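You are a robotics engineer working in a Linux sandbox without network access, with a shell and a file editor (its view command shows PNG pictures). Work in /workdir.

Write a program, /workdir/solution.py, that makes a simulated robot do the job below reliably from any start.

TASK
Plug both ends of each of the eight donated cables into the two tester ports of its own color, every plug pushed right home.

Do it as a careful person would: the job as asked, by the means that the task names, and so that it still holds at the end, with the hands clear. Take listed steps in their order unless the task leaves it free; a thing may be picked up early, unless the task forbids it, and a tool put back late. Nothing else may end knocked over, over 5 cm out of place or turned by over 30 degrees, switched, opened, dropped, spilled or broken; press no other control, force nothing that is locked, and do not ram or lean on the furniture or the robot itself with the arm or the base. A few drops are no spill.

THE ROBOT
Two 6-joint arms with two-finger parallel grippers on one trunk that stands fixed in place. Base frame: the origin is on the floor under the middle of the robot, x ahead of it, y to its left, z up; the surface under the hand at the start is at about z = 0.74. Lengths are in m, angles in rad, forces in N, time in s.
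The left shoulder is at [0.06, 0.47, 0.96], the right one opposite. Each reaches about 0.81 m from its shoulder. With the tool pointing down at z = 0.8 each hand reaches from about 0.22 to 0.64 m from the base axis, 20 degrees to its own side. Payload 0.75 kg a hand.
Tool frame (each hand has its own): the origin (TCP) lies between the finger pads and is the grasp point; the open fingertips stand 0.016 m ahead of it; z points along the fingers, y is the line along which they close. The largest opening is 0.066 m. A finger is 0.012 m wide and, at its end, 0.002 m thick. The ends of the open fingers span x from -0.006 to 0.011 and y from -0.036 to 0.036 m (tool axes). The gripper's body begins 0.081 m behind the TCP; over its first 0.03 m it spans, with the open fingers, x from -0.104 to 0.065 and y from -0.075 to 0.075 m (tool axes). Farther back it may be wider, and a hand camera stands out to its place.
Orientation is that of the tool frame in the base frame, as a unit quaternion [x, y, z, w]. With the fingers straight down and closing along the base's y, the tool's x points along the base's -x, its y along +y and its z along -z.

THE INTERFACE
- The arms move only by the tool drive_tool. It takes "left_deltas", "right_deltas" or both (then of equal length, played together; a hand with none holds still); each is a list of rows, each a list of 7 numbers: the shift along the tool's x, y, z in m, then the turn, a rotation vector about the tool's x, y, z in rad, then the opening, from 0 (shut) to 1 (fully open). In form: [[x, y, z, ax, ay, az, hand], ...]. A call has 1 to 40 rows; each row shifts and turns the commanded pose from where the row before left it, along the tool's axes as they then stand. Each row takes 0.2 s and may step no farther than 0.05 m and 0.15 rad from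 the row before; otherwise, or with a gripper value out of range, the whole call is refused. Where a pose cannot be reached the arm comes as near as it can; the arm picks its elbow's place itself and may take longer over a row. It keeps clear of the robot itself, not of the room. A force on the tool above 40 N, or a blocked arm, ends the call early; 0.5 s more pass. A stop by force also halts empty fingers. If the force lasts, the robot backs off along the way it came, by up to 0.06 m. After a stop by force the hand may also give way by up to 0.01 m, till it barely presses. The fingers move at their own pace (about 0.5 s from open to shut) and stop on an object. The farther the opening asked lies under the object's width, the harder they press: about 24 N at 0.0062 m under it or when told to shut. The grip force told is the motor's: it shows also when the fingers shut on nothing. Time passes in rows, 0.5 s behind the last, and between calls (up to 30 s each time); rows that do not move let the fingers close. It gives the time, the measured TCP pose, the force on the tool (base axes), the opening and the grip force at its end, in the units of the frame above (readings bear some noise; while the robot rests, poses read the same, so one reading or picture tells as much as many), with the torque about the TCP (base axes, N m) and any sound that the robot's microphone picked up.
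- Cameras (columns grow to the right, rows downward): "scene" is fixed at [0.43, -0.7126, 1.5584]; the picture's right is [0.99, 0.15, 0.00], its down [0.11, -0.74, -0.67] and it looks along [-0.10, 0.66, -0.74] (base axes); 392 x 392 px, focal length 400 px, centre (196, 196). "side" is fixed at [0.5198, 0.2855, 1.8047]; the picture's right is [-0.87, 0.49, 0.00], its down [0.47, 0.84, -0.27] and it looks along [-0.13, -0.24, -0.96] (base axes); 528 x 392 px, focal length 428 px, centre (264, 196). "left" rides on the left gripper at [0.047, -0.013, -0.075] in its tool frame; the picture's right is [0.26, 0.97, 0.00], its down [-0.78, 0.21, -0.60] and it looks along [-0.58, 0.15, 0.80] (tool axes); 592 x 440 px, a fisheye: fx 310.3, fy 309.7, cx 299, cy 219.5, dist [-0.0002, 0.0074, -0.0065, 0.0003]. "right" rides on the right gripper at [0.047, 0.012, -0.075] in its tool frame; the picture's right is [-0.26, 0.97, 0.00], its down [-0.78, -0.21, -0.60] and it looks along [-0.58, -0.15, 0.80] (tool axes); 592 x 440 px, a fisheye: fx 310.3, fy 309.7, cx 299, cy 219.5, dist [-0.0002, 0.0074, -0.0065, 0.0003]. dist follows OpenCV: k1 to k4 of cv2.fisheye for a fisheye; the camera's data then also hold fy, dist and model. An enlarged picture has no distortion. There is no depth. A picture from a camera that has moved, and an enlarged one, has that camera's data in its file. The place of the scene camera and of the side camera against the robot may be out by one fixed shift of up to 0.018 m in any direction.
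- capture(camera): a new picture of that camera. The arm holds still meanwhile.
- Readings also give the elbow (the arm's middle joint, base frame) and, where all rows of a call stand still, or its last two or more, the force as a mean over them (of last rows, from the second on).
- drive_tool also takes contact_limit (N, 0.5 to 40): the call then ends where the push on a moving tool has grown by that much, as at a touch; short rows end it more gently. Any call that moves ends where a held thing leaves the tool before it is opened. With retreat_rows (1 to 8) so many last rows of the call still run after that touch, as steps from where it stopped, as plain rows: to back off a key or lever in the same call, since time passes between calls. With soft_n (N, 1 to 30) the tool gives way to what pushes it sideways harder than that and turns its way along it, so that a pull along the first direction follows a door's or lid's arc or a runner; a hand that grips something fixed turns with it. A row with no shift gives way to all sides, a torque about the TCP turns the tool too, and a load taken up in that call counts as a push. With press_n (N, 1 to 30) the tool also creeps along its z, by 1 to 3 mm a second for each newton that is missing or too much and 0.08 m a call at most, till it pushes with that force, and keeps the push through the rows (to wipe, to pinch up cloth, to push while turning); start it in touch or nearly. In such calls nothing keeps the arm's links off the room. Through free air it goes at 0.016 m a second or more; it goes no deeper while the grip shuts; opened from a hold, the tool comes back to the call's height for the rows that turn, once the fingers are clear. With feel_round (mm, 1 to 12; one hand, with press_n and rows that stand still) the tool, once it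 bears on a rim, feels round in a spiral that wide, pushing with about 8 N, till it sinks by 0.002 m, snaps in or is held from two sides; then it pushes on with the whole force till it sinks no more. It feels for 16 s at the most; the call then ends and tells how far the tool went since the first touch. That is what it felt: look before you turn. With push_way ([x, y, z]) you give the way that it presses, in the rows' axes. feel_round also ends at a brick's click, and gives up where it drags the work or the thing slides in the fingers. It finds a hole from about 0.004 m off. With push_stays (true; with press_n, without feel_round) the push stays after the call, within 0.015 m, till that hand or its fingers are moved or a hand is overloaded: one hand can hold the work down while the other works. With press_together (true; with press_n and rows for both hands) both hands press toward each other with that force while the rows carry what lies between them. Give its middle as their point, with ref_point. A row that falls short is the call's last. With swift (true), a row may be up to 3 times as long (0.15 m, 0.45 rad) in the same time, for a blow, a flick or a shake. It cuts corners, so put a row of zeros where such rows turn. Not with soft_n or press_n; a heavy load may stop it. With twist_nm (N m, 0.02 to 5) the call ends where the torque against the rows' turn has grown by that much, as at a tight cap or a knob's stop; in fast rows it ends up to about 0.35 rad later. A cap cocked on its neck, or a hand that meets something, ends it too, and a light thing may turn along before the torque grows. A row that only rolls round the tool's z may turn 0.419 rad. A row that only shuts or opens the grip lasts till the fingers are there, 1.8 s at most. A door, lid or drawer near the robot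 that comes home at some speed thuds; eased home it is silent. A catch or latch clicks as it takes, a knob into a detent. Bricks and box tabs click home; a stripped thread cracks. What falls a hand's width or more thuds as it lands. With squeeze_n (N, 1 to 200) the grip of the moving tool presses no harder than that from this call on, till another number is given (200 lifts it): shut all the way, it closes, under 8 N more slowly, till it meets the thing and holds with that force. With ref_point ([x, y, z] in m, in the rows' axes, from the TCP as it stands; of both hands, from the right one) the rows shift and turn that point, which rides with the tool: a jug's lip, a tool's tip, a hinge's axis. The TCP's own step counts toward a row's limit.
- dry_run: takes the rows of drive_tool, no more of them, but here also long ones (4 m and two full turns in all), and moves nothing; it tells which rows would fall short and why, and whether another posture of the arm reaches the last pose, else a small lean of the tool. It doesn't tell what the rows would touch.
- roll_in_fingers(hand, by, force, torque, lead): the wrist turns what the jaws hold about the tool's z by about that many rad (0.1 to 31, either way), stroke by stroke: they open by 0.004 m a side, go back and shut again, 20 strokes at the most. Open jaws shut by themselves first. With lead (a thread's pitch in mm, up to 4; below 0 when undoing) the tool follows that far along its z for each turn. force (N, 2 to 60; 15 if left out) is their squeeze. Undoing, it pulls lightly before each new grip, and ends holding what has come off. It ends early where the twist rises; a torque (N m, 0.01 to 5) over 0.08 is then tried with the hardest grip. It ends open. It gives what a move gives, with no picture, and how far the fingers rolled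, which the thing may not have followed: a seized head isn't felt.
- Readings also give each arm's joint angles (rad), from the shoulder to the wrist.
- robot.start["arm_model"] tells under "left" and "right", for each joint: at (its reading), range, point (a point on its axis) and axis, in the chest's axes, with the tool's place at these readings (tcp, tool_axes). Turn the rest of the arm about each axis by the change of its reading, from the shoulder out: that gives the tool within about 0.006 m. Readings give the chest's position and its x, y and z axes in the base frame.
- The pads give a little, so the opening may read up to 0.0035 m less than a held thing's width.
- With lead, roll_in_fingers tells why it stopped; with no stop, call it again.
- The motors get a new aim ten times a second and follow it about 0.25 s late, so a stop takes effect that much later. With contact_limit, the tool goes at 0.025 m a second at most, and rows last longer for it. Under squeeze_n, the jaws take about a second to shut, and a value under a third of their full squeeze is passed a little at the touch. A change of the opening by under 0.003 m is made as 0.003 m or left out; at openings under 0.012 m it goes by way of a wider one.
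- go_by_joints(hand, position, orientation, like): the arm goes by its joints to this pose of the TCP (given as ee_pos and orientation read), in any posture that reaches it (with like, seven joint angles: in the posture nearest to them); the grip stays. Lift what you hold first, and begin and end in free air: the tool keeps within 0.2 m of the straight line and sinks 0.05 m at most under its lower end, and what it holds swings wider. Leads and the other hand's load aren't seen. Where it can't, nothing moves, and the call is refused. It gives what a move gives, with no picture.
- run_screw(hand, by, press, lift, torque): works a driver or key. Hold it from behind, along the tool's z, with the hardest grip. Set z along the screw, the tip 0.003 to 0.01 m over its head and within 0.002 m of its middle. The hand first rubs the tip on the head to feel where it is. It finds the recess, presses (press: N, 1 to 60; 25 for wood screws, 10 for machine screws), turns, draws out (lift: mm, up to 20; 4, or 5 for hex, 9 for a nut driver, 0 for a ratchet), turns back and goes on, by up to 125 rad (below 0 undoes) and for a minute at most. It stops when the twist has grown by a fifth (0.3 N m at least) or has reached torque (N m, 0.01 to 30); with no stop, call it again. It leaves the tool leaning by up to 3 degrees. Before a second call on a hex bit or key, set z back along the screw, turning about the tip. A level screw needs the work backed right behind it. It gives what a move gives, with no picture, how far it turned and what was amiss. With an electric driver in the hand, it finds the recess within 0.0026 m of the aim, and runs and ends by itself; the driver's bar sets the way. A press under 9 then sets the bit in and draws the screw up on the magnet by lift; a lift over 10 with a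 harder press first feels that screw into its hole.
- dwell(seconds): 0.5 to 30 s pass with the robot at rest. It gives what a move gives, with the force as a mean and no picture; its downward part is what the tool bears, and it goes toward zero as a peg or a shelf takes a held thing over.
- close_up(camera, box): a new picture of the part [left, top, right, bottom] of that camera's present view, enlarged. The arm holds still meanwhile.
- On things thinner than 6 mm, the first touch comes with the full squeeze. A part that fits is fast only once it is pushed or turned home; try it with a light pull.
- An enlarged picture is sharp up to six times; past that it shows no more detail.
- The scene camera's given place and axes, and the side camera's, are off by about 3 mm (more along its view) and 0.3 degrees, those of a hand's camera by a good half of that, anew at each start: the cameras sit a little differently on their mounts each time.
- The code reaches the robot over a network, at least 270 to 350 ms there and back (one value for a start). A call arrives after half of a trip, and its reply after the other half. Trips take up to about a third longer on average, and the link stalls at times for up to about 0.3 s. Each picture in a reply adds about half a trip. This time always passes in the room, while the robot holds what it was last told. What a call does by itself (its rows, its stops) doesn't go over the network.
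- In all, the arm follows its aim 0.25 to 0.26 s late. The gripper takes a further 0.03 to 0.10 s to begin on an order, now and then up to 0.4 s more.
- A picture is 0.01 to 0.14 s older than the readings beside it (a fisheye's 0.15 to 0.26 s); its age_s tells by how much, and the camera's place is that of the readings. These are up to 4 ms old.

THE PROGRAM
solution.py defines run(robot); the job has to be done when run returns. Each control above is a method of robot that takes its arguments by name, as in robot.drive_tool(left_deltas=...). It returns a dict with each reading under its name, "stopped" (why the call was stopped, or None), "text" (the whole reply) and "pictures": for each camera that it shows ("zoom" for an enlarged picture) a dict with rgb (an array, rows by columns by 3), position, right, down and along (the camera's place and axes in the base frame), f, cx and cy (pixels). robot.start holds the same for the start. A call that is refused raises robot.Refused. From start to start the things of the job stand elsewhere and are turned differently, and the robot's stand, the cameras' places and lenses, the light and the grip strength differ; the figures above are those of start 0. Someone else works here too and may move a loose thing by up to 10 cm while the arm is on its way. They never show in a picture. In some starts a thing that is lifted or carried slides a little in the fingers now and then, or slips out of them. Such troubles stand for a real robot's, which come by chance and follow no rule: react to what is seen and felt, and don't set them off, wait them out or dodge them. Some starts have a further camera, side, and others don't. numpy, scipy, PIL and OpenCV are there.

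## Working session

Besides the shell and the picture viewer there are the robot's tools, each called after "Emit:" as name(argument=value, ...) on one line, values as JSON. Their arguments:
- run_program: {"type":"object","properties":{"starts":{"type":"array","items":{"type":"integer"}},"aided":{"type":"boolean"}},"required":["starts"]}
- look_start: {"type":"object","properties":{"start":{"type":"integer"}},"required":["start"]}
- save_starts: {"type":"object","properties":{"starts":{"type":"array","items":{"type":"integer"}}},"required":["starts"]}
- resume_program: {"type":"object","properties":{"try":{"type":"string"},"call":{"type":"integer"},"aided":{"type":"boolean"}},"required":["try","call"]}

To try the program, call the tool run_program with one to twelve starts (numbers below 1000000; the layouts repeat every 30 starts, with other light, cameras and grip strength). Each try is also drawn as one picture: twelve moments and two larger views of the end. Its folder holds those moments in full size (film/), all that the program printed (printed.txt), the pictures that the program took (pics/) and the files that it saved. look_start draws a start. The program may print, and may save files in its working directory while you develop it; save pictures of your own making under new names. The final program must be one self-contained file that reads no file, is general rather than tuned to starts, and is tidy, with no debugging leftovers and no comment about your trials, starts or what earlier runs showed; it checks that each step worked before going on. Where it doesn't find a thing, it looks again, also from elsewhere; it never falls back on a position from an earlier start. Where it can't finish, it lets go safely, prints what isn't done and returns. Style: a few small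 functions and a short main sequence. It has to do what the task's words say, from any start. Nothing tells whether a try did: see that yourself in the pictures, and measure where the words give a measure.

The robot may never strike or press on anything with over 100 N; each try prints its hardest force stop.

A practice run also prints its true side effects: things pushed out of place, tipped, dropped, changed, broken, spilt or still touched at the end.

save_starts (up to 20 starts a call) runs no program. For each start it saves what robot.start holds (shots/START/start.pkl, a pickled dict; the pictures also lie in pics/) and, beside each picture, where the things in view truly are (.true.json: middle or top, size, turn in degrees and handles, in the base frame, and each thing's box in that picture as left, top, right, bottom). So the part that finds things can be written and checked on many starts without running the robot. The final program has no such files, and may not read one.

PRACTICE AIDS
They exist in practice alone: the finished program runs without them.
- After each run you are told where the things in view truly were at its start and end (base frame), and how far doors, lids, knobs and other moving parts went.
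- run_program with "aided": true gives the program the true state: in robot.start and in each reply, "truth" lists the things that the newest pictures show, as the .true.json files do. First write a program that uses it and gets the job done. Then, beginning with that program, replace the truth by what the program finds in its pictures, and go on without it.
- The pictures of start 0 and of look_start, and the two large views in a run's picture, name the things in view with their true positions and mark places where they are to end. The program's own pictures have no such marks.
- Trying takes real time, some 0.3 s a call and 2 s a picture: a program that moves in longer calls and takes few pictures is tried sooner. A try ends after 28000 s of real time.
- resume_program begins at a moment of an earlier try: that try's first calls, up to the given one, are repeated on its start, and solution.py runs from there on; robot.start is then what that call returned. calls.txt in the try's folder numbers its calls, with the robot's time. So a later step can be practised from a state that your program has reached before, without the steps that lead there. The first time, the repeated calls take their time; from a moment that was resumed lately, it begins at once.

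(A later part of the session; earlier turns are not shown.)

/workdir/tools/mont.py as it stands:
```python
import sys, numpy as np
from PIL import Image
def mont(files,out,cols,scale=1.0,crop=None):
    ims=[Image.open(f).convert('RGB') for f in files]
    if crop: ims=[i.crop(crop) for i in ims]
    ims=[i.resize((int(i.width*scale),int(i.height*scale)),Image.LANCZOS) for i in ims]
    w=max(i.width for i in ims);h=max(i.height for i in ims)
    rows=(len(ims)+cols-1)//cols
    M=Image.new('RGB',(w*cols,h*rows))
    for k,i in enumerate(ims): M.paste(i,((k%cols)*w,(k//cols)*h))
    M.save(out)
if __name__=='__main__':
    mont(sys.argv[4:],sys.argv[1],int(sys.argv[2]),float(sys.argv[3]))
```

View /workdir/v/a.png

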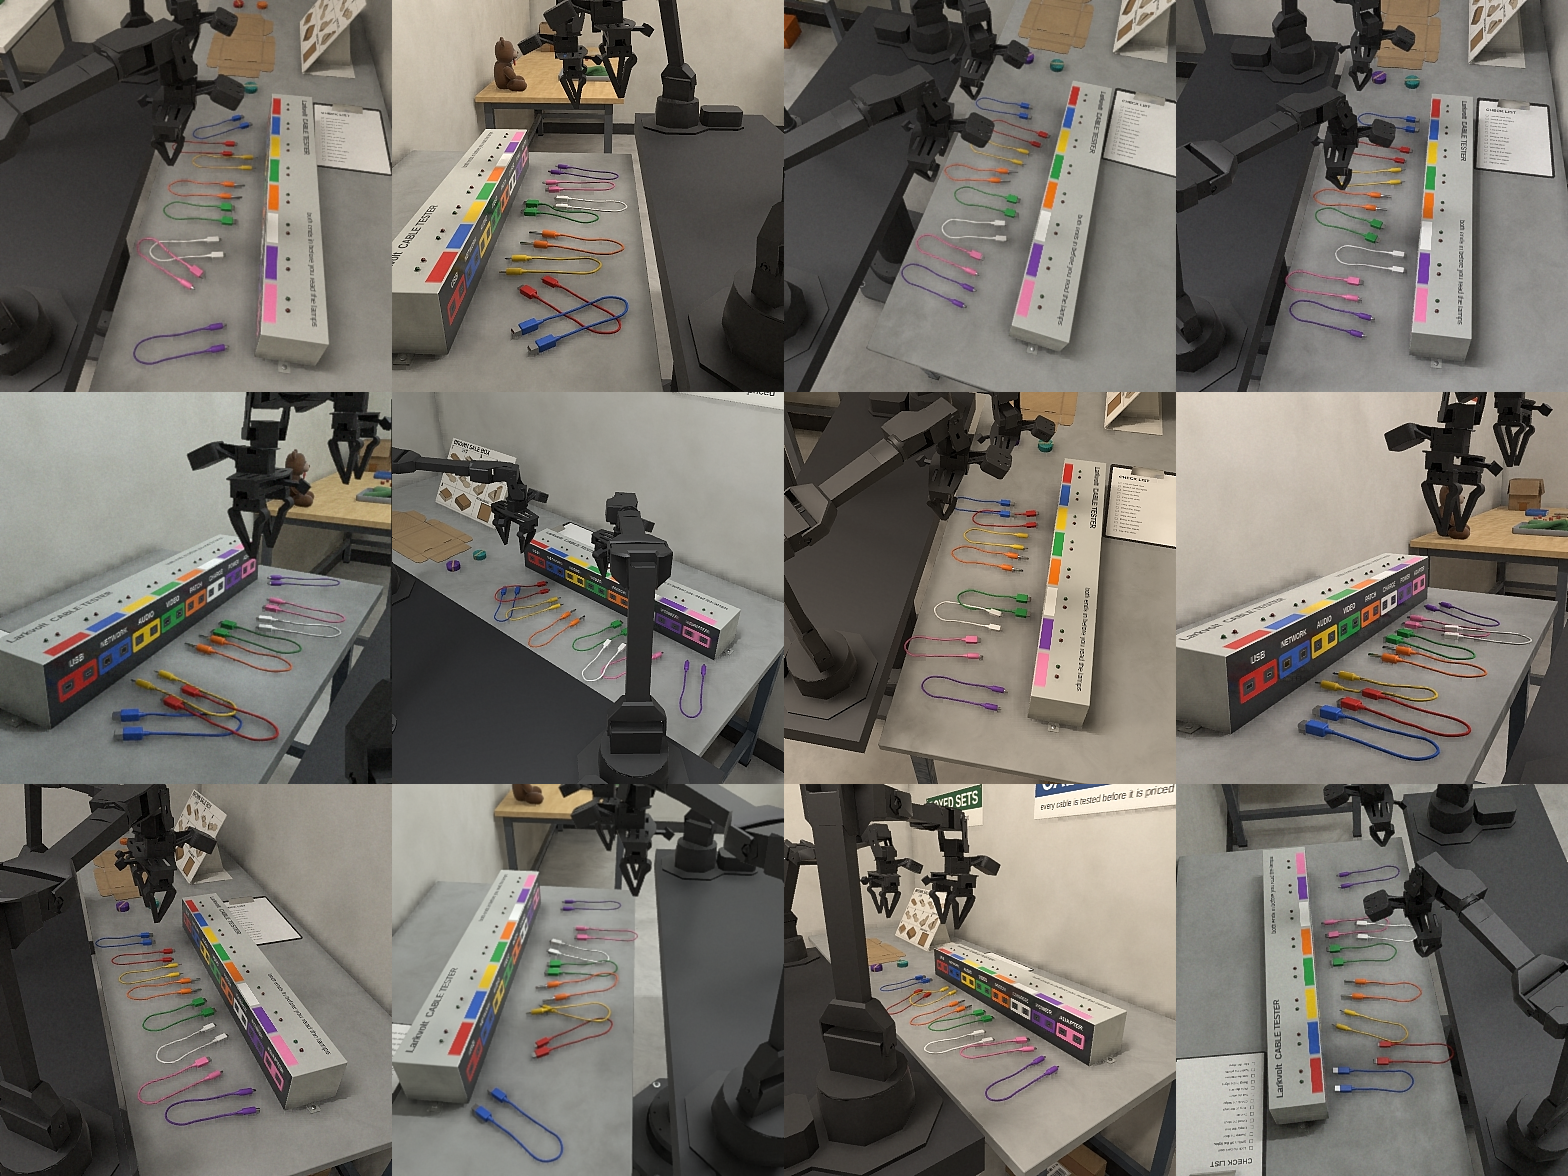

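View /workdir/v/b.png

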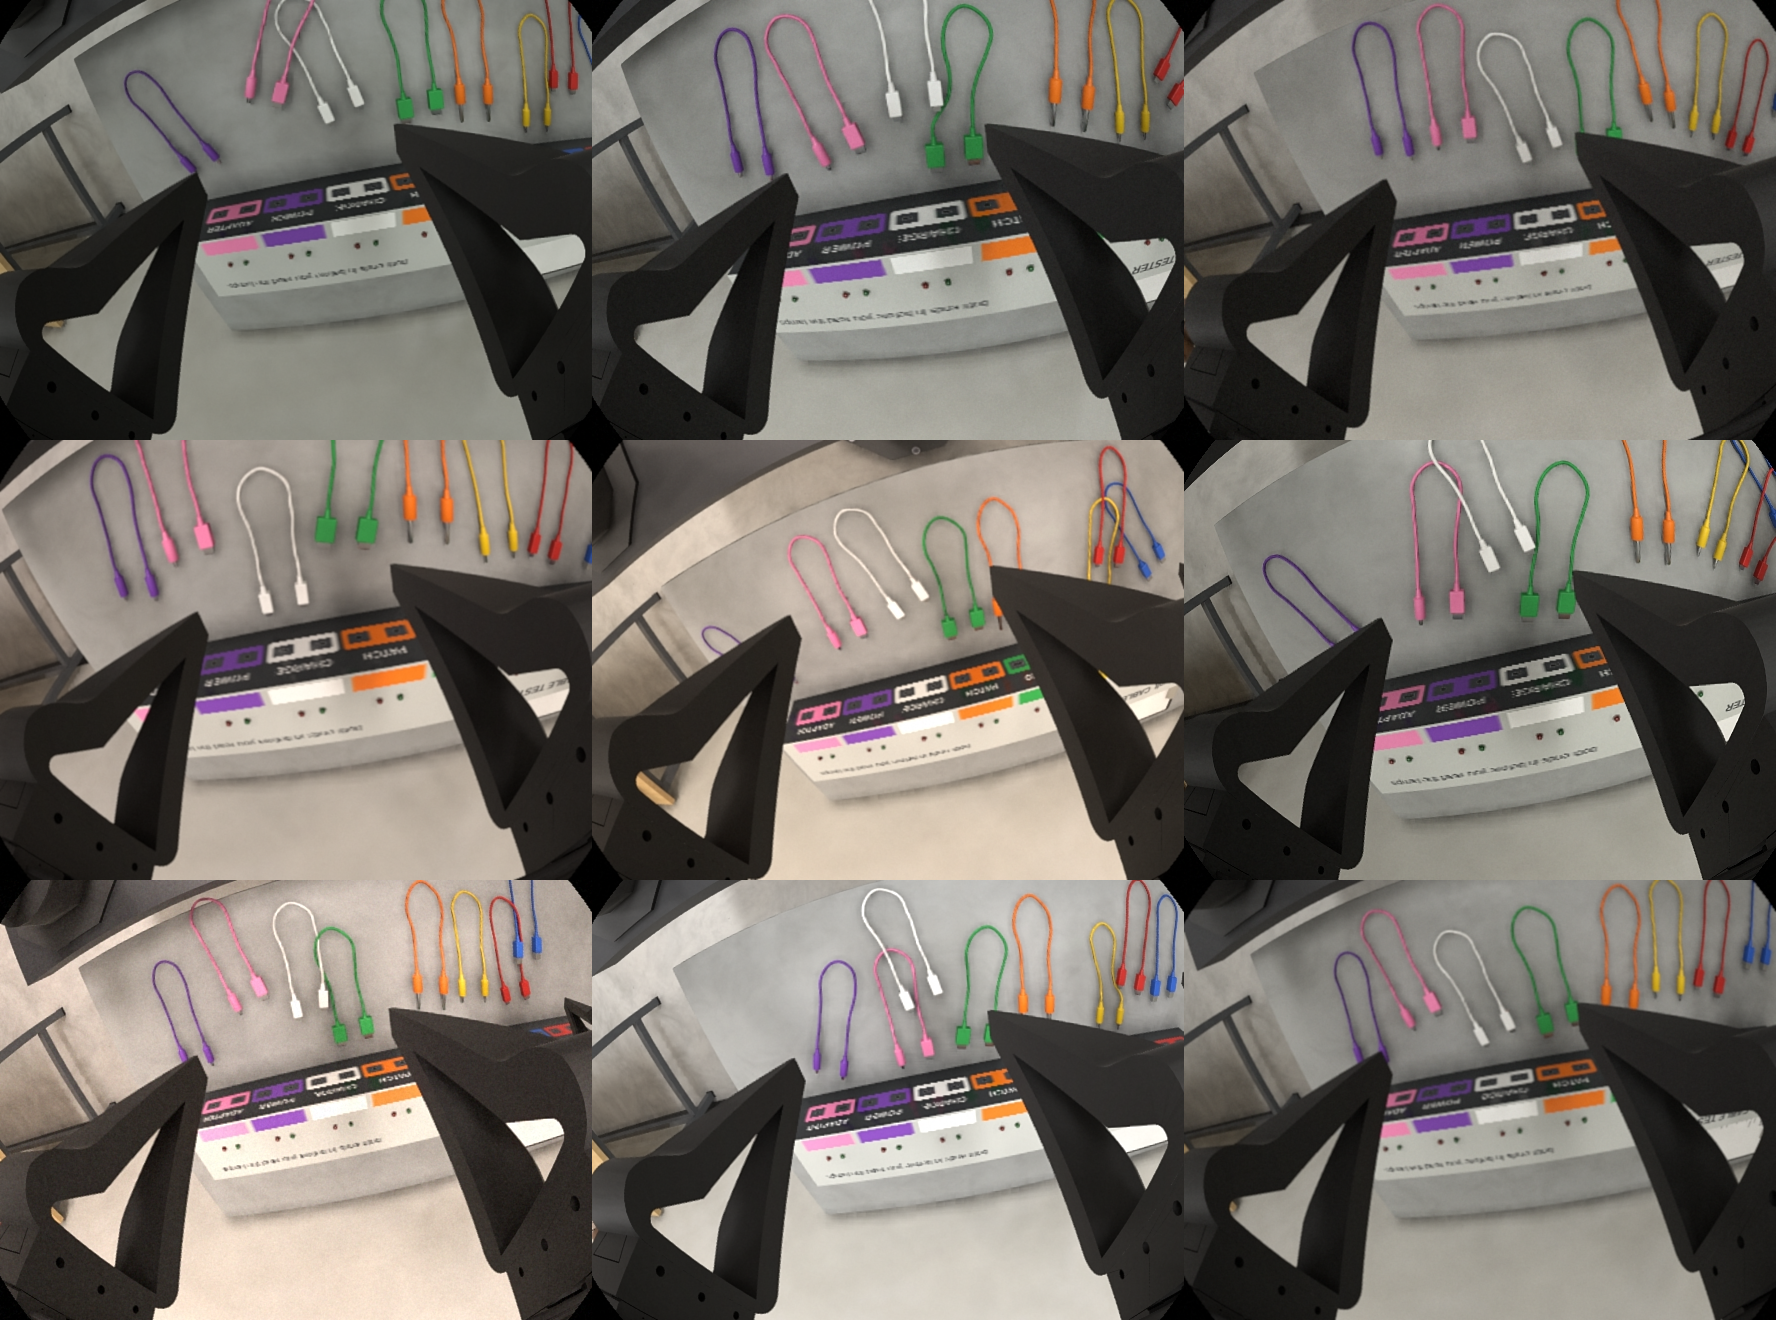

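```bash
cd /workdir; python3 - <<'E'
import json,glob,pickle
import numpy as np
np.set_printoptions(precision=3,suppress=True)
for s in range(30):
    T={}
    for f in glob.glob(f'/workdir/shots/{s}/pics/*.true.json'):
        for t in json.load(open(f))['things']:
            if 'plug' in t['name']: T[(t['name'],tuple(t['centre']))]=t
    st=pickle.load(open(f'shots/{s}/start.pkl','rb'))
    print(s, list(st['pictures']) if 'pictures' in st else [k for k in st if isinstance(st[k],dict)], st['left_ee_pos'], st['right_ee_pos'], st['chest position'])
    print('   ',' '.join(f"{k[0][:3]}({t['centre'][0]:.3f},{t['centre'][1]:.3f},{t['centre'][2]:.3f} y{t['yaw']:.0f} t{t['tilt']})" for k,t in sorted(T.items())))
E
cat > solution.py <<'E'
import numpy as np, pickle
from scipy.spatial.transform import Rotation as Rot
def show(r,tag=''):
    print(tag, r['text'])
def run(robot):
    s=robot.start
    print(s.keys())
    print(s.get('truth'))
    r=robot.close_up(camera='right',box=[200,150,400,300]); print(r.keys()); print(r['text']); print({k:(v if k!='rgb' else v.shape) for k,v in r['pictures']['zoom'].items()})
    r=robot.drive_tool(right_deltas=[[0,0,0.03,0,0,0,1]]*4); show(r,'down'); print(r['pictures'].keys())
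    r=robot.drive_tool(right_deltas=[[0,0,0,0,0,0,1]]*1); show(r,'zero')
    r=robot.drive_tool(right_deltas=[[0,0,0,0,0,0,1]]*1); show(r,'zero')
    r=robot.drive_tool(right_deltas=[[-0.025,0,0.025,0,0,0,1]]*4); show(r,'down')
    r=robot.capture(camera='right'); show(r,'cap')
    for b in ([100,100,300,250],[200,100,400,250],[300,100,500,250],[100,200,300,350],[200,200,400,350],[300,200,500,350],[250,200,350,275]):
        r=robot.close_up(camera='right',box=b)
        print({k:(v if k!='rgb' else v.shape) for k,v in r['pictures']['zoom'].items()})
E
```

```text
0 ['scene', 'right', 'left', 'side'] [0.2767, 0.0844, 1.0698] [0.3045, -0.1791, 1.0747] [-0.0001, -0.0, 0.9601]
    blu(0.396,0.358,0.747 y-58 t90) blu(0.425,0.323,0.747 y-58 t90) gre(0.400,-0.025,0.746 y-88 t90) gre(0.408,-0.069,0.746 y-88 t90) ora(0.406,0.013,0.747 y-87 t90) ora(0.410,0.058,0.747 y-87 t90) red(0.382,0.185,0.745 y-86 t90) red(0.386,0.230,0.745 y-86 t90) yel(0.445,0.132,0.746 y-85 t90) yel(0.447,0.177,0.746 y-85 t90)
1 ['scene', 'right', 'left', 'side'] [0.2626, 0.1227, 1.0747] [0.3391, -0.0954, 1.0013] [-0.0, -0.0001, 0.96]
    blu(0.357,0.388,0.747 y-57 t89) blu(0.388,0.353,0.747 y-57 t89) gre(0.443,-0.039,0.746 y-94 t90) gre(0.445,-0.085,0.746 y-94 t90) ora(0.398,0.062,0.747 y-97 t90) ora(0.410,0.106,0.747 y-97 t90) red(0.366,0.231,0.745 y-125 t90) red(0.401,0.262,0.745 y-129 t90) yel(0.437,0.158,0.746 y-85 t90) yel(0.439,0.204,0.746 y-85 t90)
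2 ['scene', 'right', 'left', 'side'] [0.3225, 0.1447, 1.0025] [0.3235, -0.1413, 1.0476] [0.0, 0.0001, 0.9599]
    blu(0.417,0.365,0.747 y-89 t90) blu(0.423,0.320,0.747 y-89 t90) gre(0.463,0.007,0.746 y-90 t90) gre(0.468,-0.038,0.746 y-90 t90) ora(0.411,0.056,0.747 y-76 t90) ora(0.424,0.094,0.747 y-78 t90) red(0.484,0.219,0.745 y-98 t90) red(0.497,0.263,0.745 y-98 t90) yel(0.450,0.136,0.746 y-93 t90) yel(0.458,0.180,0.746 y-93 t90)
3 ['scene', 'right', 'left', 'side'] [0.3238, 0.1425, 1.0532] [0.3241, -0.1391, 1.0024] [-0.0, -0.0, 0.96]
    blu(0.441,0.355,0.747 y-95 t90) blu(0.443,0.310,0.747 y-95 t90) gre(0.375,-0.103,0.746 y-107 t90) gre(0.384,-0.058,0.746 y-106 t90) ora(0.373,-0.007,0.747 y-92 t90) ora(0.379,0.038,0.747 y-90 t90) red(0.420,0.178,0.745 y-97 t90) red(0.433,0.222,0.745 y-97 t90) yel(0.417,0.139,0.746 y-79 t90) yel(0.419,0.093,0.746 y-79 t90)
4 ['scene', 'right', 'left', 'side'] [0.3275, 0.1339, 1.0022] [0.2653, -0.1165, 1.0755] [-0.0001, 0.0001, 0.9601]
    blu(0.432,0.313,0.747 y-57 t90) blu(0.463,0.280,0.747 y-55 t90) gre(0.472,-0.042,0.746 y-91 t90) gre(0.477,-0.087,0.746 y-91 t90) ora(0.472,-0.007,0.747 y-90 t90) ora(0.478,0.038,0.747 y-90 t90) red(0.416,0.175,0.746 y-99 t88) red(0.424,0.217,0.746 y-100 t89) yel(0.480,0.153,0.746 y-94 t90) yel(0.497,0.196,0.746 y-91 t90)
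5 ['scene', 'right', 'left', 'side'] [0.3266, 0.1343, 1.0022] [0.377, -0.1798, 1.002] [-0.0002, -0.0, 0.9601]
    blu(0.386,0.291,0.747 y-51 t90) blu(0.418,0.259,0.747 y-53 t90) gre(0.483,-0.145,0.746 y-106 t90) gre(0.490,-0.100,0.746 y-106 t90) ora(0.425,-0.002,0.747 y-93 t90) ora(0.433,0.043,0.747 y-93 t90) red(0.472,0.189,0.745 y-115 t90) red(0.497,0.227,0.745 y-115 t90) yel(0.438,0.099,0.746 y-111 t90) yel(0.459,0.131,0.746 y-112 t90)
6 ['scene', 'right', 'left', 'side'] [0.3461, 0.0669, 1.0009] [0.285, -0.2101, 1.124] [-0.0002, -0.0001, 0.9599]
    blu(0.345,0.201,0.747 y-90 t90) blu(0.352,0.156,0.747 y-90 t90) gre(0.439,-0.134,0.746 y-89 t90) gre(0.443,-0.178,0.746 y-90 t90) ora(0.397,-0.042,0.747 y-94 t90) ora(0.406,0.003,0.747 y-94 t90) red(0.423,0.173,0.745 y-74 t90) red(0.428,0.128,0.745 y-74 t90) yel(0.408,0.038,0.746 y-90 t90) yel(0.413,0.083,0.746 y-90 t90)
7 ['scene', 'right', 'left', 'side'] [0.3386, 0.1004, 1.0014] [0.3082, -0.1736, 1.0918] [0.0, 0.0, 0.96]
    blu(0.447,0.306,0.747 y-91 t90) blu(0.453,0.261,0.747 y-91 t90) gre(0.487,-0.106,0.746 y-104 t90) gre(0.492,-0.061,0.746 y-104 t90) ora(0.460,-0.007,0.747 y-92 t90) ora(0.468,0.037,0.747 y-92 t90) red(0.426,0.178,0.745 y-98 t90) red(0.439,0.222,0.745 y-98 t90) yel(0.493,0.136,0.746 y-91 t90) yel(0.500,0.181,0.746 y-91 t90)
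8 ['scene', 'right', 'left', 'side'] [0.3357, 0.1107, 1.0018] [0.3066, -0.177, 1.095] [0.0001, -0.0003, 0.96]
    blu(0.358,0.235,0.747 y-100 t90) blu(0.360,0.280,0.747 y-100 t90) gre(0.427,-0.088,0.746 y-83 t90) gre(0.438,-0.132,0.746 y-83 t90) ora(0.418,-0.037,0.747 y-97 t90) ora(0.429,0.007,0.747 y-97 t90) red(0.394,0.127,0.745 y-100 t90) red(0.408,0.170,0.745 y-100 t90) yel(0.398,0.046,0.746 y-92 t90) yel(0.406,0.091,0.746 y-92 t90)
9 ['scene', 'right', 'left', 'side'] [0.2624, 0.1242, 1.0698] [0.3239, -0.1412, 1.0392] [-0.0, 0.0003, 0.9599]
    blu(0.493,0.389,0.747 y-121 t90) blu(0.511,0.431,0.747 y-121 t90) gre(0.447,0.011,0.746 y-87 t90) gre(0.448,-0.024,0.746 y-82 t90) ora(0.425,0.109,0.747 y-68 t90) ora(0.451,0.065,0.747 y-69 t90) red(0.430,0.277,0.745 y-59 t90) red(0.433,0.249,0.745 y-51 t90) yel(0.440,0.146,0.746 y68 t90) yel(0.463,0.160,0.748 y103 t81)
10 ['scene', 'right', 'left', 'side'] [0.2869, 0.0334, 1.0523] [0.3417, -0.2405, 1.0615] [-0.0001, 0.0001, 0.9598]
    blu(0.469,0.244,0.747 y-90 t90) blu(0.476,0.199,0.747 y-90 t90) gre(0.484,-0.180,0.746 y-101 t90) gre(0.486,-0.135,0.746 y-101 t90) ora(0.463,-0.085,0.747 y-86 t90) ora(0.466,-0.039,0.747 y-86 t90) red(0.406,0.122,0.745 y-64 t90) red(0.420,0.078,0.745 y-64 t90) yel(0.497,0.089,0.746 y-76 t90) yel(0.502,0.044,0.746 y-76 t90)
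11 ['scene', 'right', 'left', 'side'] [0.2652, 0.1177, 1.0699] [0.3119, -0.1667, 1.098] [0.0, -0.0, 0.9601]
    blu(0.451,0.296,0.747 y-97 t90) blu(0.452,0.251,0.747 y-97 t90) gre(0.435,-0.062,0.746 y-91 t90) gre(0.440,-0.107,0.746 y-91 t90) ora(0.392,0.006,0.747 y-100 t90) ora(0.405,0.049,0.747 y-100 t90) red(0.341,0.194,0.745 y-97 t90) red(0.353,0.238,0.745 y-97 t90) yel(0.421,0.095,0.746 y-114 t90) yel(0.445,0.134,0.746 y-114 t90)
12 ['scene', 'right', 'left', 'side'] [0.3122, 0.1672, 1.0624] [0.3304, -0.1241, 1.0425] [0.0002, -0.0001, 0.9601]
    blu(0.404,0.313,0.747 y-119 t90) blu(0.421,0.356,0.747 y-119 t90) gre(0.408,-0.051,0.746 y-73 t90) gre(0.427,-0.092,0.746 y-73 t90) ora(0.430,0.001,0.747 y-93 t90) ora(0.439,0.045,0.747 y-93 t90) red(0.364,0.210,0.745 y-55 t90) red(0.385,0.184,0.745 y-49 t90) yel(0.416,0.096,0.746 y-97 t90) yel(0.421,0.140,0.746 y-90 t88)
13 ['scene', 'right', 'left', 'side'] [0.2741, 0.092, 1.0604] [0.3982, -0.2751, 1.066] [-0.0, -0.0, 0.9601]
    blu(0.424,0.319,0.747 y-85 t90) blu(0.434,0.274,0.747 y-85 t90) gre(0.376,-0.146,0.746 y-99 t90) gre(0.376,-0.100,0.746 y-99 t89) ora(0.431,-0.003,0.747 y-69 t90) ora(0.440,-0.048,0.747 y-69 t90) red(0.416,0.136,0.745 y-92 t90) red(0.421,0.178,0.745 y-86 t90) yel(0.415,0.043,0.746 y-90 t90) yel(0.421,0.088,0.746 y-89 t90)
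14 ['scene', 'right', 'left', 'side'] [0.3427, 0.0876, 1.0014] [0.3161, -0.158, 1.0742] [0.0, -0.0, 0.9599]
    blu(0.327,0.229,0.747 y-119 t90) blu(0.344,0.271,0.747 y-119 t90) gre(0.423,-0.133,0.746 y-86 t90) gre(0.424,-0.090,0.746 y-90 t90) ora(0.408,-0.039,0.747 y-96 t90) ora(0.419,0.005,0.747 y-96 t90) red(0.350,0.139,0.745 y-110 t90) red(0.372,0.179,0.745 y-110 t90) yel(0.427,0.112,0.746 y-107 t90) yel(0.446,0.153,0.746 y-107 t90)
15 ['scene', 'right', 'left', 'side'] [0.3685, 0.1958, 1.0027] [0.2636, -0.1183, 1.077] [-0.0, 0.0, 0.9599]
    blu(0.428,0.325,0.747 y-101 t90) blu(0.430,0.370,0.747 y-101 t90) gre(0.436,-0.002,0.746 y-94 t90) gre(0.439,-0.047,0.746 y-94 t90) ora(0.469,0.063,0.747 y-91 t90) ora(0.476,0.108,0.747 y-92 t90) red(0.387,0.173,0.746 y-96 t88) red(0.399,0.217,0.745 y-95 t90) yel(0.490,0.223,0.746 y-71 t90) yel(0.499,0.178,0.746 y-71 t90)
16 ['scene', 'right', 'left', 'side'] [0.3278, 0.1333, 1.0243] [0.3144, -0.1619, 1.0834] [-0.0, 0.0001, 0.96]
    blu(0.348,0.270,0.747 y-105 t90) blu(0.354,0.315,0.747 y-105 t90) gre(0.416,-0.036,0.746 y-93 t90) gre(0.420,-0.081,0.746 y-93 t90) ora(0.437,0.002,0.747 y-90 t90) ora(0.443,0.047,0.747 y-90 t90) red(0.336,0.182,0.745 y-112 t90) red(0.359,0.221,0.745 y-112 t90) yel(0.403,0.101,0.746 y-106 t90) yel(0.421,0.142,0.746 y-106 t90)
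17 ['scene', 'right', 'left', 'side'] [0.3305, 0.1251, 1.026] [0.2689, -0.1053, 1.0668] [-0.0001, 0.0001, 0.9601]
    blu(0.420,0.327,0.747 y-81 t90) blu(0.433,0.284,0.747 y-81 t90) gre(0.423,-0.049,0.746 y-89 t90) gre(0.430,-0.094,0.746 y-89 t90) ora(0.421,0.011,0.747 y-104 t90) ora(0.438,0.053,0.747 y-104 t90) red(0.360,0.230,0.745 y-54 t90) red(0.378,0.188,0.745 y-54 t90) yel(0.348,0.088,0.746 y-95 t89) yel(0.360,0.137,0.746 y-93 t89)
18 ['scene', 'right', 'left', 'side'] [0.3392, 0.0978, 1.0017] [0.3776, -0.1774, 1.0026] [0.0, 0.0, 0.9601]
    blu(0.385,0.311,0.747 y-81 t90) blu(0.398,0.267,0.747 y-81 t90) gre(0.389,-0.044,0.746 y-84 t90) gre(0.400,-0.088,0.746 y-84 t90) ora(0.368,0.006,0.747 y-105 t90) ora(0.377,0.033,0.747 y-109 t89) red(0.364,0.223,0.745 y-70 t90) red(0.372,0.178,0.745 y-70 t90) yel(0.363,0.111,0.746 y-66 t90) yel(0.370,0.130,0.746 y-78 t90)
19 ['scene', 'right', 'left', 'side'] [0.3212, 0.1492, 1.0024] [0.282, -0.0589, 1.0774] [-0.0001, -0.0001, 0.9599]
    blu(0.461,0.416,0.747 y-54 t90) blu(0.492,0.383,0.747 y-54 t90) gre(0.474,0.006,0.746 y-69 t90) gre(0.494,-0.035,0.746 y-69 t90) ora(0.479,0.052,0.747 y-83 t90) ora(0.480,0.098,0.747 y-83 t90) red(0.450,0.222,0.745 y-89 t90) red(0.456,0.267,0.745 y-89 t90) yel(0.437,0.139,0.746 y-87 t90) yel(0.441,0.184,0.746 y-87 t90)
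20 ['scene', 'right', 'left', 'side'] [0.2647, 0.1189, 1.0638] [0.3311, -0.1222, 1.0018] [-0.0001, 0.0001, 0.96]
    blu(0.385,0.366,0.747 y-86 t90) blu(0.394,0.322,0.747 y-86 t90) gre(0.440,0.013,0.746 y-87 t90) gre(0.448,-0.031,0.746 y-87 t90) ora(0.438,0.063,0.747 y-97 t90) ora(0.449,0.107,0.747 y-97 t90) red(0.396,0.238,0.745 y-98 t90) red(0.410,0.282,0.745 y-98 t90) yel(0.420,0.152,0.746 y-101 t90) yel(0.435,0.195,0.746 y-101 t90)
21 ['scene', 'right', 'left', 'side'] [0.3284, 0.1321, 1.0247] [0.3267, -0.1335, 1.0028] [-0.0001, -0.0, 0.96]
    blu(0.458,0.355,0.747 y-101 t90) blu(0.460,0.400,0.747 y-101 t90) gre(0.466,0.011,0.746 y-88 t90) gre(0.474,-0.034,0.746 y-88 t90) ora(0.446,0.062,0.747 y-110 t90) ora(0.462,0.097,0.747 y-113 t90) red(0.436,0.230,0.745 y-112 t90) red(0.460,0.269,0.745 y-112 t90) yel(0.477,0.160,0.746 y-89 t90) yel(0.486,0.191,0.746 y-92 t90)
22 ['scene', 'right', 'left', 'side'] [0.3352, 0.1103, 1.0013] [0.3076, -0.175, 1.0874] [-0.0001, 0.0, 0.9601]
    blu(0.424,0.242,0.747 y-89 t90) blu(0.431,0.198,0.747 y-89 t90) gre(0.358,-0.089,0.746 y-82 t90) gre(0.362,-0.139,0.746 y-81 t88) ora(0.416,-0.038,0.747 y-85 t90) ora(0.418,0.007,0.747 y-85 t90) red(0.351,0.191,0.745 y-80 t90) red(0.352,0.146,0.745 y-80 t90) yel(0.373,0.059,0.746 y-84 t90) yel(0.374,0.105,0.746 y-84 t90)
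23 ['scene', 'right', 'left', 'side'] [0.3354, 0.111, 1.0449] [0.3632, -0.2058, 1.0026] [-0.0001, 0.0001, 0.9597]
    blu(0.389,0.313,0.747 y-113 t90) blu(0.401,0.356,0.747 y-113 t90) gre(0.365,-0.027,0.746 y-92 t90) gre(0.370,-0.072,0.746 y-92 t90) ora(0.438,0.050,0.747 y-81 t90) ora(0.439,0.005,0.747 y-81 t90) red(0.391,0.187,0.745 y-107 t90) red(0.411,0.228,0.745 y-107 t90) yel(0.359,0.099,0.746 y-106 t90) yel(0.378,0.141,0.746 y-106 t90)
24 ['scene', 'right', 'left', 'side'] [0.2848, 0.0511, 1.0614] [0.3449, -0.2367, 1.0941] [0.0, 0.0, 0.96]
    blu(0.442,0.244,0.747 y-94 t90) blu(0.445,0.198,0.747 y-94 t90) gre(0.429,-0.086,0.746 y-71 t90) gre(0.452,-0.126,0.746 y-70 t90) ora(0.412,0.003,0.747 y-80 t90) ora(0.414,-0.042,0.747 y-80 t90) red(0.343,0.112,0.745 y-105 t90) red(0.362,0.154,0.745 y-105 t90) yel(0.439,0.054,0.746 y-94 t90) yel(0.449,0.098,0.746 y-94 t90)
25 ['scene', 'right', 'left', 'side'] [0.3236, 0.1431, 1.0283] [0.3297, -0.1258, 1.025] [-0.0002, -0.0003, 0.9598]
    blu(0.425,0.355,0.747 y-85 t90) blu(0.435,0.311,0.747 y-85 t90) gre(0.404,-0.039,0.746 y-94 t90) gre(0.407,-0.085,0.746 y-94 t90) ora(0.420,0.013,0.747 y-95 t90) ora(0.430,0.057,0.747 y-95 t90) red(0.397,0.186,0.745 y-95 t90) red(0.408,0.230,0.745 y-95 t90) yel(0.446,0.146,0.746 y-81 t90) yel(0.448,0.100,0.746 y-81 t90)
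26 ['scene', 'right', 'left', 'side'] [0.3006, 0.1878, 1.1236] [0.3413, -0.0854, 1.0012] [-0.0, 0.0001, 0.9602]
    blu(0.474,0.413,0.747 y-91 t90) blu(0.479,0.368,0.747 y-91 t90) gre(0.408,0.012,0.746 y-63 t90) gre(0.437,-0.024,0.746 y-64 t90) ora(0.473,0.061,0.747 y-94 t90) ora(0.482,0.106,0.747 y-94 t90) red(0.494,0.282,0.745 y-73 t90) red(0.501,0.237,0.745 y-73 t90) yel(0.448,0.138,0.746 y-90 t90) yel(0.454,0.183,0.746 y-90 t90)
27 ['scene', 'right', 'left', 'side'] [0.2777, 0.0833, 1.0671] [0.4002, -0.2229, 1.0026] [0.0, -0.0, 0.9599]
    blu(0.361,0.225,0.747 y-111 t90) blu(0.371,0.269,0.747 y-111 t90) gre(0.431,-0.094,0.746 y-86 t90) gre(0.440,-0.139,0.746 y-86 t90) ora(0.423,-0.053,0.747 y-97 t90) ora(0.435,-0.009,0.747 y-97 t90) red(0.322,0.161,0.745 y-55 t90) red(0.342,0.120,0.745 y-55 t90) yel(0.418,0.079,0.746 y-89 t90) yel(0.423,0.125,0.746 y-89 t90)
28 ['scene', 'right', 'left', 'side'] [0.3493, 0.0533, 1.0006] [0.3877, -0.3047, 1.0775] [0.0001, 0.0001, 0.96]
    blu(0.436,0.264,0.747 y-97 t90) blu(0.437,0.219,0.747 y-97 t90) gre(0.424,-0.087,0.746 y-88 t90) gre(0.431,-0.132,0.746 y-88 t90) ora(0.374,-0.040,0.747 y-102 t90) ora(0.383,0.005,0.747 y-98 t90) red(0.397,0.139,0.745 y-92 t90) red(0.406,0.184,0.745 y-92 t90) yel(0.378,0.091,0.746 y-68 t90) yel(0.394,0.048,0.746 y-64 t90)
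29 ['scene', 'right', 'left', 'side'] [0.3346, 0.114, 1.0013] [0.3718, -0.1886, 1.0022] [-0.0001, 0.0001, 0.9599]
    blu(0.366,0.314,0.747 y-90 t90) blu(0.373,0.269,0.747 y-89 t90) gre(0.446,-0.135,0.746 y-99 t90) gre(0.447,-0.089,0.746 y-99 t90) ora(0.431,0.000,0.747 y-84 t90) ora(0.432,0.046,0.747 y-84 t90) red(0.382,0.182,0.745 y-119 t90) red(0.414,0.216,0.745 y-120 t90) yel(0.405,0.087,0.746 y-99 t90) yel(0.418,0.130,0.746 y-99 t90)
```

Emit:
run_program(starts=[0], aided=true)

```text
start 0: the program ran to its end; ended at 10 s after 13 calls; force stops 0; side effects: none; picture: runs/003_start0/film.png
truly, at the start (base frame, m): red cable middle [0.286, 0.201, 0.743]; red plug middle [0.386, 0.23, 0.745], turned -86.0 degrees; red plug middle [0.382, 0.185, 0.745], turned -86.0 degrees; blue cable middle [0.327, 0.289, 0.743]; blue plug middle [0.396, 0.358, 0.747], turned -58.0 degrees; blue plug middle [0.425, 0.323, 0.747], turned -58.0 degrees; yellow cable middle [0.35, 0.147, 0.743]; yellow plug middle [0.447, 0.177, 0.746], turned -85.0 degrees; yellow plug middle [0.445, 0.132, 0.746], turned -85.0 degrees; green cable middle [0.306, -0.05, 0.743]; green plug middle [0.4, -0.025, 0.746], turned -88.0 degrees; green plug middle [0.408, -0.069, 0.746], turned -88.0 degrees; orange cable middle [0.302, 0.032, 0.743]; orange plug middle [0.41, 0.058, 0.747], turned -87.0 degrees; orange plug middle [0.406, 0.013, 0.747], turned -87.0 degrees; white cable middle [0.296, -0.175, 0.743]
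truly, at the end (base frame, m): red cable middle [0.286, 0.201, 0.743]; red plug middle [0.386, 0.23, 0.745], turned -86.0 degrees; red plug middle [0.382, 0.185, 0.745], turned -86.0 degrees; blue cable middle [0.327, 0.289, 0.743]; blue plug middle [0.396, 0.358, 0.747], turned -58.0 degrees; blue plug middle [0.425, 0.323, 0.747], turned -58.0 degrees; yellow cable middle [0.35, 0.147, 0.743]; yellow plug middle [0.447, 0.177, 0.746], turned -85.0 degrees; yellow plug middle [0.445, 0.132, 0.746], turned -85.0 degrees; green cable middle [0.306, -0.05, 0.743]; green plug middle [0.4, -0.025, 0.746], turned -88.0 degrees; green plug middle [0.408, -0.069, 0.746], turned -88.0 degrees; orange cable middle [0.302, 0.032, 0.743]; orange plug middle [0.41, 0.058, 0.747], turned -87.0 degrees; orange plug middle [0.406, 0.013, 0.747], turned -87.0 degrees; white cable middle [0.296, -0.175, 0.743]
05]
left_force: [2.3, -3.2, 2.7]
left_torque: [0.07, -0.01, 0.03]
left_width: 0.0659
left_grasp_force: 0.0
left_joint angles: [1.058, 0.316, 0.0, 1.112, 0.002, 1.735, 1.054]
left_elbow: [0.1341, 0.3391, 1.2271]
right_ee_pos: [0.3975, -0.1809, 0.8559]
right_orientation: [-0.001, 1.0, -0.006, -0.01]
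right_force: [-6.1, -5.1, 0.9]
right_torque: [-0.12, 0.05, -0.1]
right_width: 0.0659
right_grasp_force: 0.1
right_joint angles: [0.707, 0.463, 0.0, 1.62, 0.003, 1.082, 0.702]
right_elbow: [0.202, -0.348, 1.202]
right joints allow a turn about the tool's z of: [2.269, -3.665]
chest position: [-0.0001, -0.0, 0.9601]
chest axes: [[1.0, 0.0, 0.0], [0.0, 1.0, 0.0], [0.0, 0.0, 1.0]]
cap taken
{'position': array([ 0.3524, -0.1669,  0.9321]), 'right': array([ 0.2527,  0.9674, -0.0144]), 'down': array([ 0.7862, -0.1967,  0.5857]), 'along': array([ 0.5638, -0.1594, -0.8104]), 'f': 741.9, 'cx': 589.2, 'cy': 430.6, 'age_s': 0.189, 'rgb': (592, 592, 3)}
{'position': array([ 0.3524, -0.1669,  0.9321]), 'right': array([ 0.2528,  0.9674, -0.0142]), 'down': array([ 0.7862, -0.1968,  0.5858]), 'along': array([ 0.5639, -0.1593, -0.8103]), 'f': 840.3, 'cx': 292.6, 'cy': 430.2, 'age_s': 0.188, 'rgb': (592, 592, 3)}
{'position': array([ 0.3525, -0.1668,  0.9321]), 'right': array([ 0.2528,  0.9674, -0.014 ]), 'down': array([ 0.7861, -0.1969,  0.5859]), 'along': array([ 0.5641, -0.1591, -0.8103]), 'f': 737.8, 'cx': -2.5, 'cy': 430.3, 'age_s': 0.173, 'rgb': (592, 592, 3)}
{'position': array([ 0.3526, -0.1668,  0.9321]), 'right': array([ 0.2528,  0.9674, -0.0138]), 'down': array([ 0.786 , -0.1969,  0.586 ]), 'along': array([ 0.5642, -0.159 , -0.8102]), 'f': 732.5, 'cx': 589.2, 'cy': 129.1, 'age_s': 0.185, 'rgb': (592, 592, 3)}
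{'position': array([ 0.3526, -0.1668,  0.9321]), 'right': array([ 0.2528,  0.9674, -0.0137]), 'down': array([ 0.7859, -0.197 ,  0.5861]), 'along': array([ 0.5643, -0.1589, -0.8102]), 'f': 830.8, 'cx': 292.7, 'cy': 129.4, 'age_s': 0.197, 'rgb': (592, 592, 3)}
{'position': array([ 0.3527, -0.1667,  0.9321]), 'right': array([ 0.2528,  0.9674, -0.0135]), 'down': array([ 0.7858, -0.1971,  0.5861]), 'along': array([ 0.5644, -0.1589, -0.8101]), 'f': 728.5, 'cx': -2.5, 'cy': 129.3, 'age_s': 0.19, 'rgb': (592, 592, 3)}
{'position': array([ 0.3527, -0.1667,  0.9322]), 'right': array([ 0.2528,  0.9674, -0.0134]), 'down': array([ 0.7858, -0.1972,  0.5862]), 'along': array([ 0.5644, -0.1588, -0.8101]), 'f': 1802.8, 'cx': 289.8, 'cy': 188.3, 'age_s': 0.172, 'rgb': (592, 592, 3)}
```

```bash
cd /workdir; ls -R runs/003_start0; cat runs/003_start0/printed.txt | cut -c1-400 | head -120; cat runs/003_start0/calls.txt
```

```text
runs/003_start0:
calls.txt
film
film.png
pics
printed.txt
solution.py

runs/003_start0/film:
00_0s.png
01_0s.png
02_0s.png
03_6s.png
04_6s.png
05_6s.png
06_6s.png
07_6s.png
08_6s.png
09_10s.png
10_10s.png
11_10s.png

runs/003_start0/pics:
000_left.json
000_left.png
000_right.json
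000_right.png
000_scene.json
000_scene.png
000_side.json
000_side.png
001_zoom.json
001_zoom.png
007_right.json
007_right.png
008_zoom.json
008_zoom.png
009_zoom.json
009_zoom.png
010_zoom.json
010_zoom.png
011_zoom.json
011_zoom.png
012_zoom.json
012_zoom.png
013_zoom.json
013_zoom.png
014_zoom.json
014_zoom.png
dict_keys(['stopped', 'text', 'time_s', 'left_ee_pos', 'left_orientation', 'left_force', 'left_torque', 'left_width', 'left_grasp_force', 'left_joint angles', 'left_elbow', 'right_ee_pos', 'right_orientation', 'right_force', 'right_torque', 'right_width', 'right_grasp_force', 'right_joint angles', 'right_elbow', 'chest position', 'chest axes', 'truth', 'pictures', 'arm_model'])
[{'name': 'red cable', 'centre': [0.286, 0.201, 0.743], 'corners': [[0.221, 0.208, 0.742], [0.22, 0.184, 0.742], [0.361, 0.183, 0.745], [0.364, 0.229, 0.745]], 'top_z': 0.745}, {'name': 'red plug', 'centre': [0.386, 0.23, 0.745], 'size': [0.017, 0.011, 0.047], 'yaw': -86.0, 'tilt': 90, 'foot_top_z': [0.74, 0.751]}, {'name': 'red plug', 'centre': [0.382, 0.185, 0.745], 'size': [0.014, 0.01, 0.044],
dict_keys(['stopped', 'text', '2.79 times; it has an f, cx and cy of its own', 'truth', 'pictures'])
2.79 times; it has an f, cx and cy of its own
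{'position': array([ 0.2588, -0.1655,  1.151 ]), 'right': array([ 0.2512,  0.9678, -0.0158]), 'down': array([ 0.7842, -0.194 ,  0.5893]), 'along': array([ 0.5674, -0.1604, -0.8077]), 'f': 865.5, 'cx': 292.5, 'cy': 278.8, 'age_s': 0.192, 'rgb': (592, 592, 3)}
down time_s: 2.0
left_ee_pos: [0.277, 0.0837, 1.0698]
left_orientation: [0.003, 1.0, 0.009, -0.005]
left_force: [1.8, -3.9, 3.3]
left_torque: [0.1, 0.01, 0.01]
left_width: 0.0659
left_grasp_force: 0.0
left_joint angles: [1.058, 0.318, 0.0, 1.11, 0.002, 1.735, 1.054]
left_elbow: [0.1341, 0.3389, 1.2261]
right_ee_pos: [0.3028, -0.1801, 0.963]
right_orientation: [-0.003, 1.0, -0.001, -0.003]
right_force: [0.3, 0.4, 2.7]
right_torque: [-0.07, 0.02, 0.0]
right_width: 0.0659
right_grasp_force: 0.0
right_joint angles: [0.873, 0.112, 0.0, 1.759, 0.003, 1.276, 0.864]
right_elbow: [0.1199, -0.399, 1.2512]
right joints allow a turn about the tool's z of: [2.094, -3.84]
chest position: [-0.0001, -0.0, 0.9601]
chest axes: [[1.0, 0.0, 0.0], [0.0, 1.0, 0.0], [0.0, 0.0, 1.0]]
dict_keys([])
zero time_s: 3.0
left_ee_pos: [0.277, 0.0838, 1.0697]
left_orientation: [0.003, 1.0, 0.009, -0.005]
left_force: [2.4, -4.8, 2.5]
left_mean force: [2.47, -4.67, 3.0]
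left_torque: [0.08, 0.01, 0.02]
left_width: 0.0659
left_grasp_force: 0.0
left_joint angles: [1.058, 0.318, 0.0, 1.11, 0.002, 1.735, 1.054]
left_elbow: [0.1341, 0.3391, 1.2271]
right_ee_pos: [0.3025, -0.1802, 0.9619]
right_orientation: [-0.003, 1.0, -0.001, -0.003]
right_force: [0.4, 0.4, 3.6]
right_mean force: [0.29, 0.82, 2.97]
right_torque: [-0.11, 0.01, 0.03]
right_width: 0.0659
right_grasp_force: 0.1
right_joint angles: [0.873, 0.112, 0.0, 1.763, 0.003, 1.272, 0.864]
right_elbow: [0.1199, -0.399, 1.2512]
right joints allow a turn about the tool's z of: [2.094, -3.84]
chest position: [-0.0001, -0.0, 0.9601]
chest axes: [[1.0, 0.0, 0.0], [0.0, 1.0, 0.0], [0.0, 0.0, 1.0]]
zero time_s: 4.0
left_ee_pos: [0.2769, 0.0838, 1.0697]
left_orientation: [0.003, 1.0, 0.009, -0.005]
left_force: [2.4, -4.3, 2.6]
left_mean force: [2.02, -4.21, 2.65]
left_torque: [0.12, 0.02, 0.01]
left_width: 0.0659
left_grasp_force: 0.1
left_joint angles: [1.058, 0.318, 0.0, 1.112, 0.002, 1.735, 1.054]
left_elbow: [0.1341, 0.3391, 1.2271]
right_ee_pos: [0.3025, -0.1803, 0.9617]
right_orientation: [-0.003, 1.0, -0.002, -0.003]
right_force: [0.4, 0.6, 3.1]
right_mean force: [0.18, 0.38, 2.62]
right_torque: [-0.1, 0.06, 0.03]
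right_width: 0.0659
right_grasp_force: 0.1
right_joint angles: [0.873, 0.112, 0.0, 1.763, 0.003, 1.272, 0.864]
right_elbow: [0.1199, -0.399, 1.2512]
right joints allow a turn about the tool's z of: [2.094, -3.84]
chest position: [-0.0001, -0.0, 0.9601]
chest axes: [[1.0, 0.0, 0.0], [0.0, 1.0, 0.0], [0.0, 0.0, 1.0]]
down time_s: 5.7
left_ee_pos: [0.2769, 0.0839, 1.0696]
left_orientation: [0.003, 1.0, 0.009, -0.005]
left_force: [2.3, -3.2, 2.7]
left_torque: [0.07, -0.01, 0.03]
left_width: 0.0659
left_grasp_force: 0.0
left_joint angles: [1.058, 0.316, 0.0, 1.112, 0.002, 1.735, 1.054]
left_elbow: [0.1341, 0.3391, 1.2271]
right_ee_pos: [0.3975, -0.1809, 0.8559]
right_orientation: [-0.001, 1.0, -0.006, -0.01]
right_force: [-6.1, -5.1, 0.9]
right_torque: [-0.12, 0.05, -0.1]
right_width: 0.0659
right_grasp_force: 0.1
right_joint angles: [0.707, 0.463, 0.0, 1.62, 0.003, 1.082, 0.702]
right_elbow: [0.202, -0.348, 1.202]
right joints allow a turn about the tool's z of: [2.269, -3.665]
chest position: [-0.0001, -0.0, 0.9601]
chest axes: [[1.0, 0.0, 0.0], [0.0, 1.0, 0.0], [0.0, 0.0, 1.0]]
cap taken
{'position': array([ 0.3524, -0.1669,  0.9321]), 'right': array([ 0.2527,  0.9674, -0.0144]), 'down': array([ 0.7862, -0.1967,  0.5857]), 'along': array([ 0.5638, -0.1594, -0.8104]), 'f': 741.9, 'cx': 589.2, 'cy': 430.6, 'age_s': 0.189, 'rgb': (592, 592, 3)}
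{'position': array([ 0.3524, -0.1669,  0.9321]), 'right': array([ 0.2528,  0.9674, -0.0142]), 'down': array([ 0.7862, -0.1968,  0.5858]), 'along': array([ 0.5639, -0.1593, -0.8103]), 'f': 840.3, 'cx': 292.6, 'cy': 430.2, 'age_s': 0.188, 'rgb': (592, 592, 3)}
{'position': array([ 0.3525, -0.1668,  0.9321]), 'right': array([ 0.2528,  0.9674, -0.014 ]), 'down': array([ 0.7861, -0.1969,  0.5859]), 'along': array([ 0.5641, -0.1591, -0.8103]), 'f': 737.8, 'cx': -2.5, 'cy': 430.3, 'age_s': 0.173, 'rgb': (592, 592, 3)}
{'position': array([ 0.3526, -0.1668,  0.9321]), 'right': array([ 0.2528,  0.9674, -0.0138]), 'down': array([ 0.786 , -0.1969,  0.586 ]), 'along': array([ 0.5642, -0.159 , -0.8102]), 'f': 732.5, 'cx': 589.2, 'cy': 129.1, 'age_s': 0.185, 'rgb': (592, 592, 3)}
{'position': array([ 0.3526, -0.1668,  0.9321]), 'right': array([ 0.2528,  0.9674, -0.0137]), 'down': array([ 0.7859, -0.197 ,  0.5861]), 'along': array([ 0.5643, -0.1589, -0.8102]), 'f': 830.8, 'cx': 292.7, 'cy': 129.4, 'age_s': 0.197, 'rgb': (592, 592, 3)}
{'position': array([ 0.3527, -0.1667,  0.9321]), 'right': array([ 0.2528,  0.9674, -0.0135]), 'down': array([ 0.7858, -0.1971,  0.5861]), 'along': array([ 0.5644, -0.1589, -0.8101]), 'f': 728.5, 'cx': -2.5, 'cy': 129.3, 'age_s': 0.19, 'rgb': (592, 592, 3)}
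{'position': array([ 0.3527, -0.1667,  0.9322]), 'right': array([ 0.2528,  0.9674, -0.0134]), 'down': array([ 0.7858, -0.1972,  0.5862]), 'along': array([ 0.5644, -0.1588, -0.8101]), 'f': 1802.8, 'cx': 289.8, 'cy': 188.3, 'age_s': 0.172, 'rgb': (592, 592, 3)}
1 0.2 s close_up
2 2.0 s drive_tool
3 3.0 s drive_tool
4 4.0 s drive_tool
5 5.7 s drive_tool
6 6.0 s capture
7 6.5 s close_up
8 7.0 s close_up
9 7.6 s close_up
10 8.1 s close_up
11 8.6 s close_up
12 9.0 s close_up
13 9.5 s close_up
```

View /workdir/runs/003_start0/film.png

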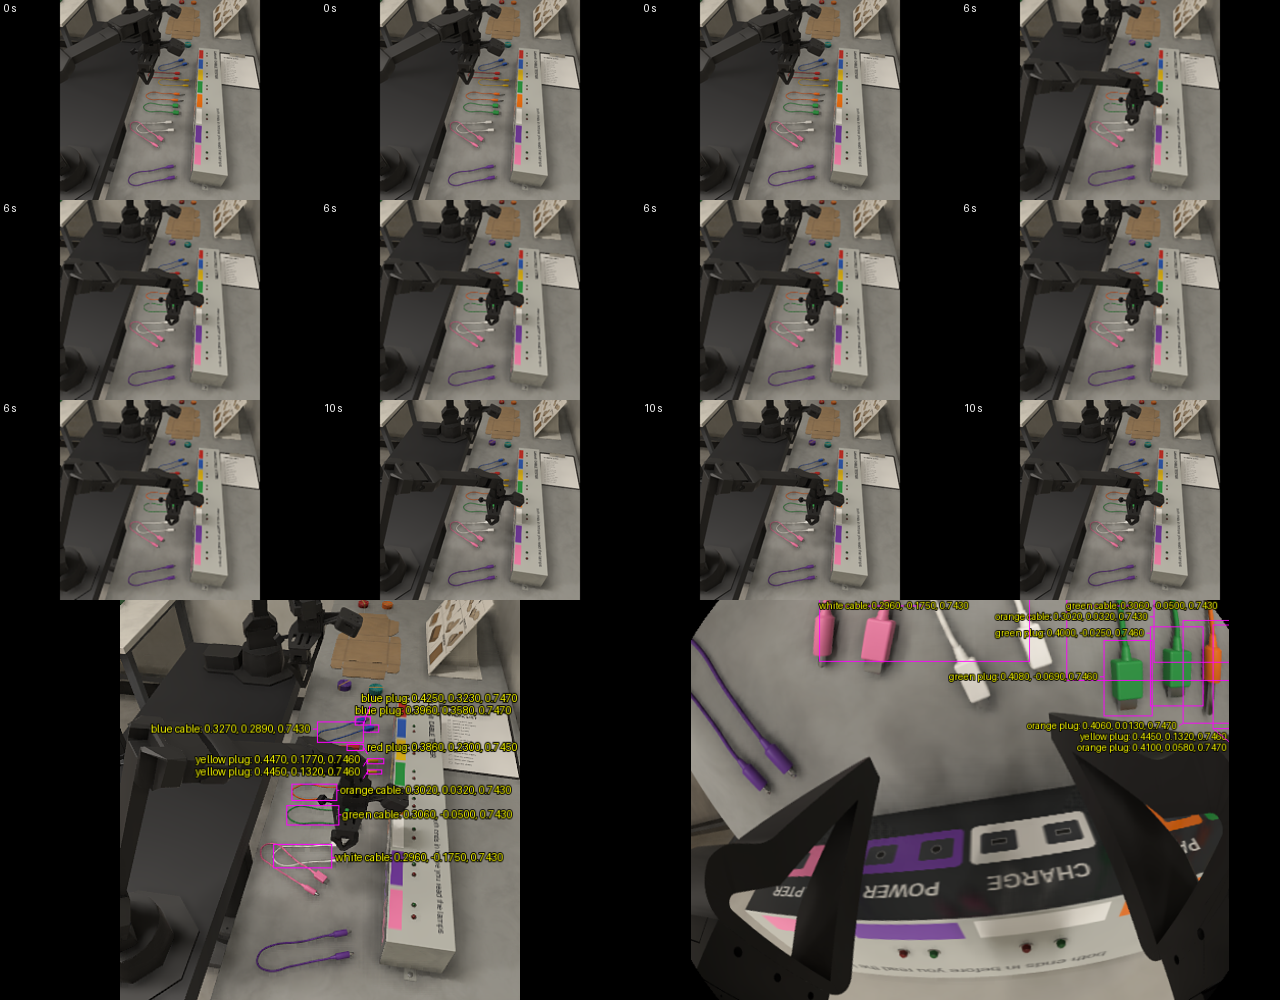

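```bash
cd /workdir; python3 tools/mont.py v/a.png 3 1 runs/003_start0/pics/0{08,09,10,11,12,14}_zoom.png
```

```text
(no output)
```

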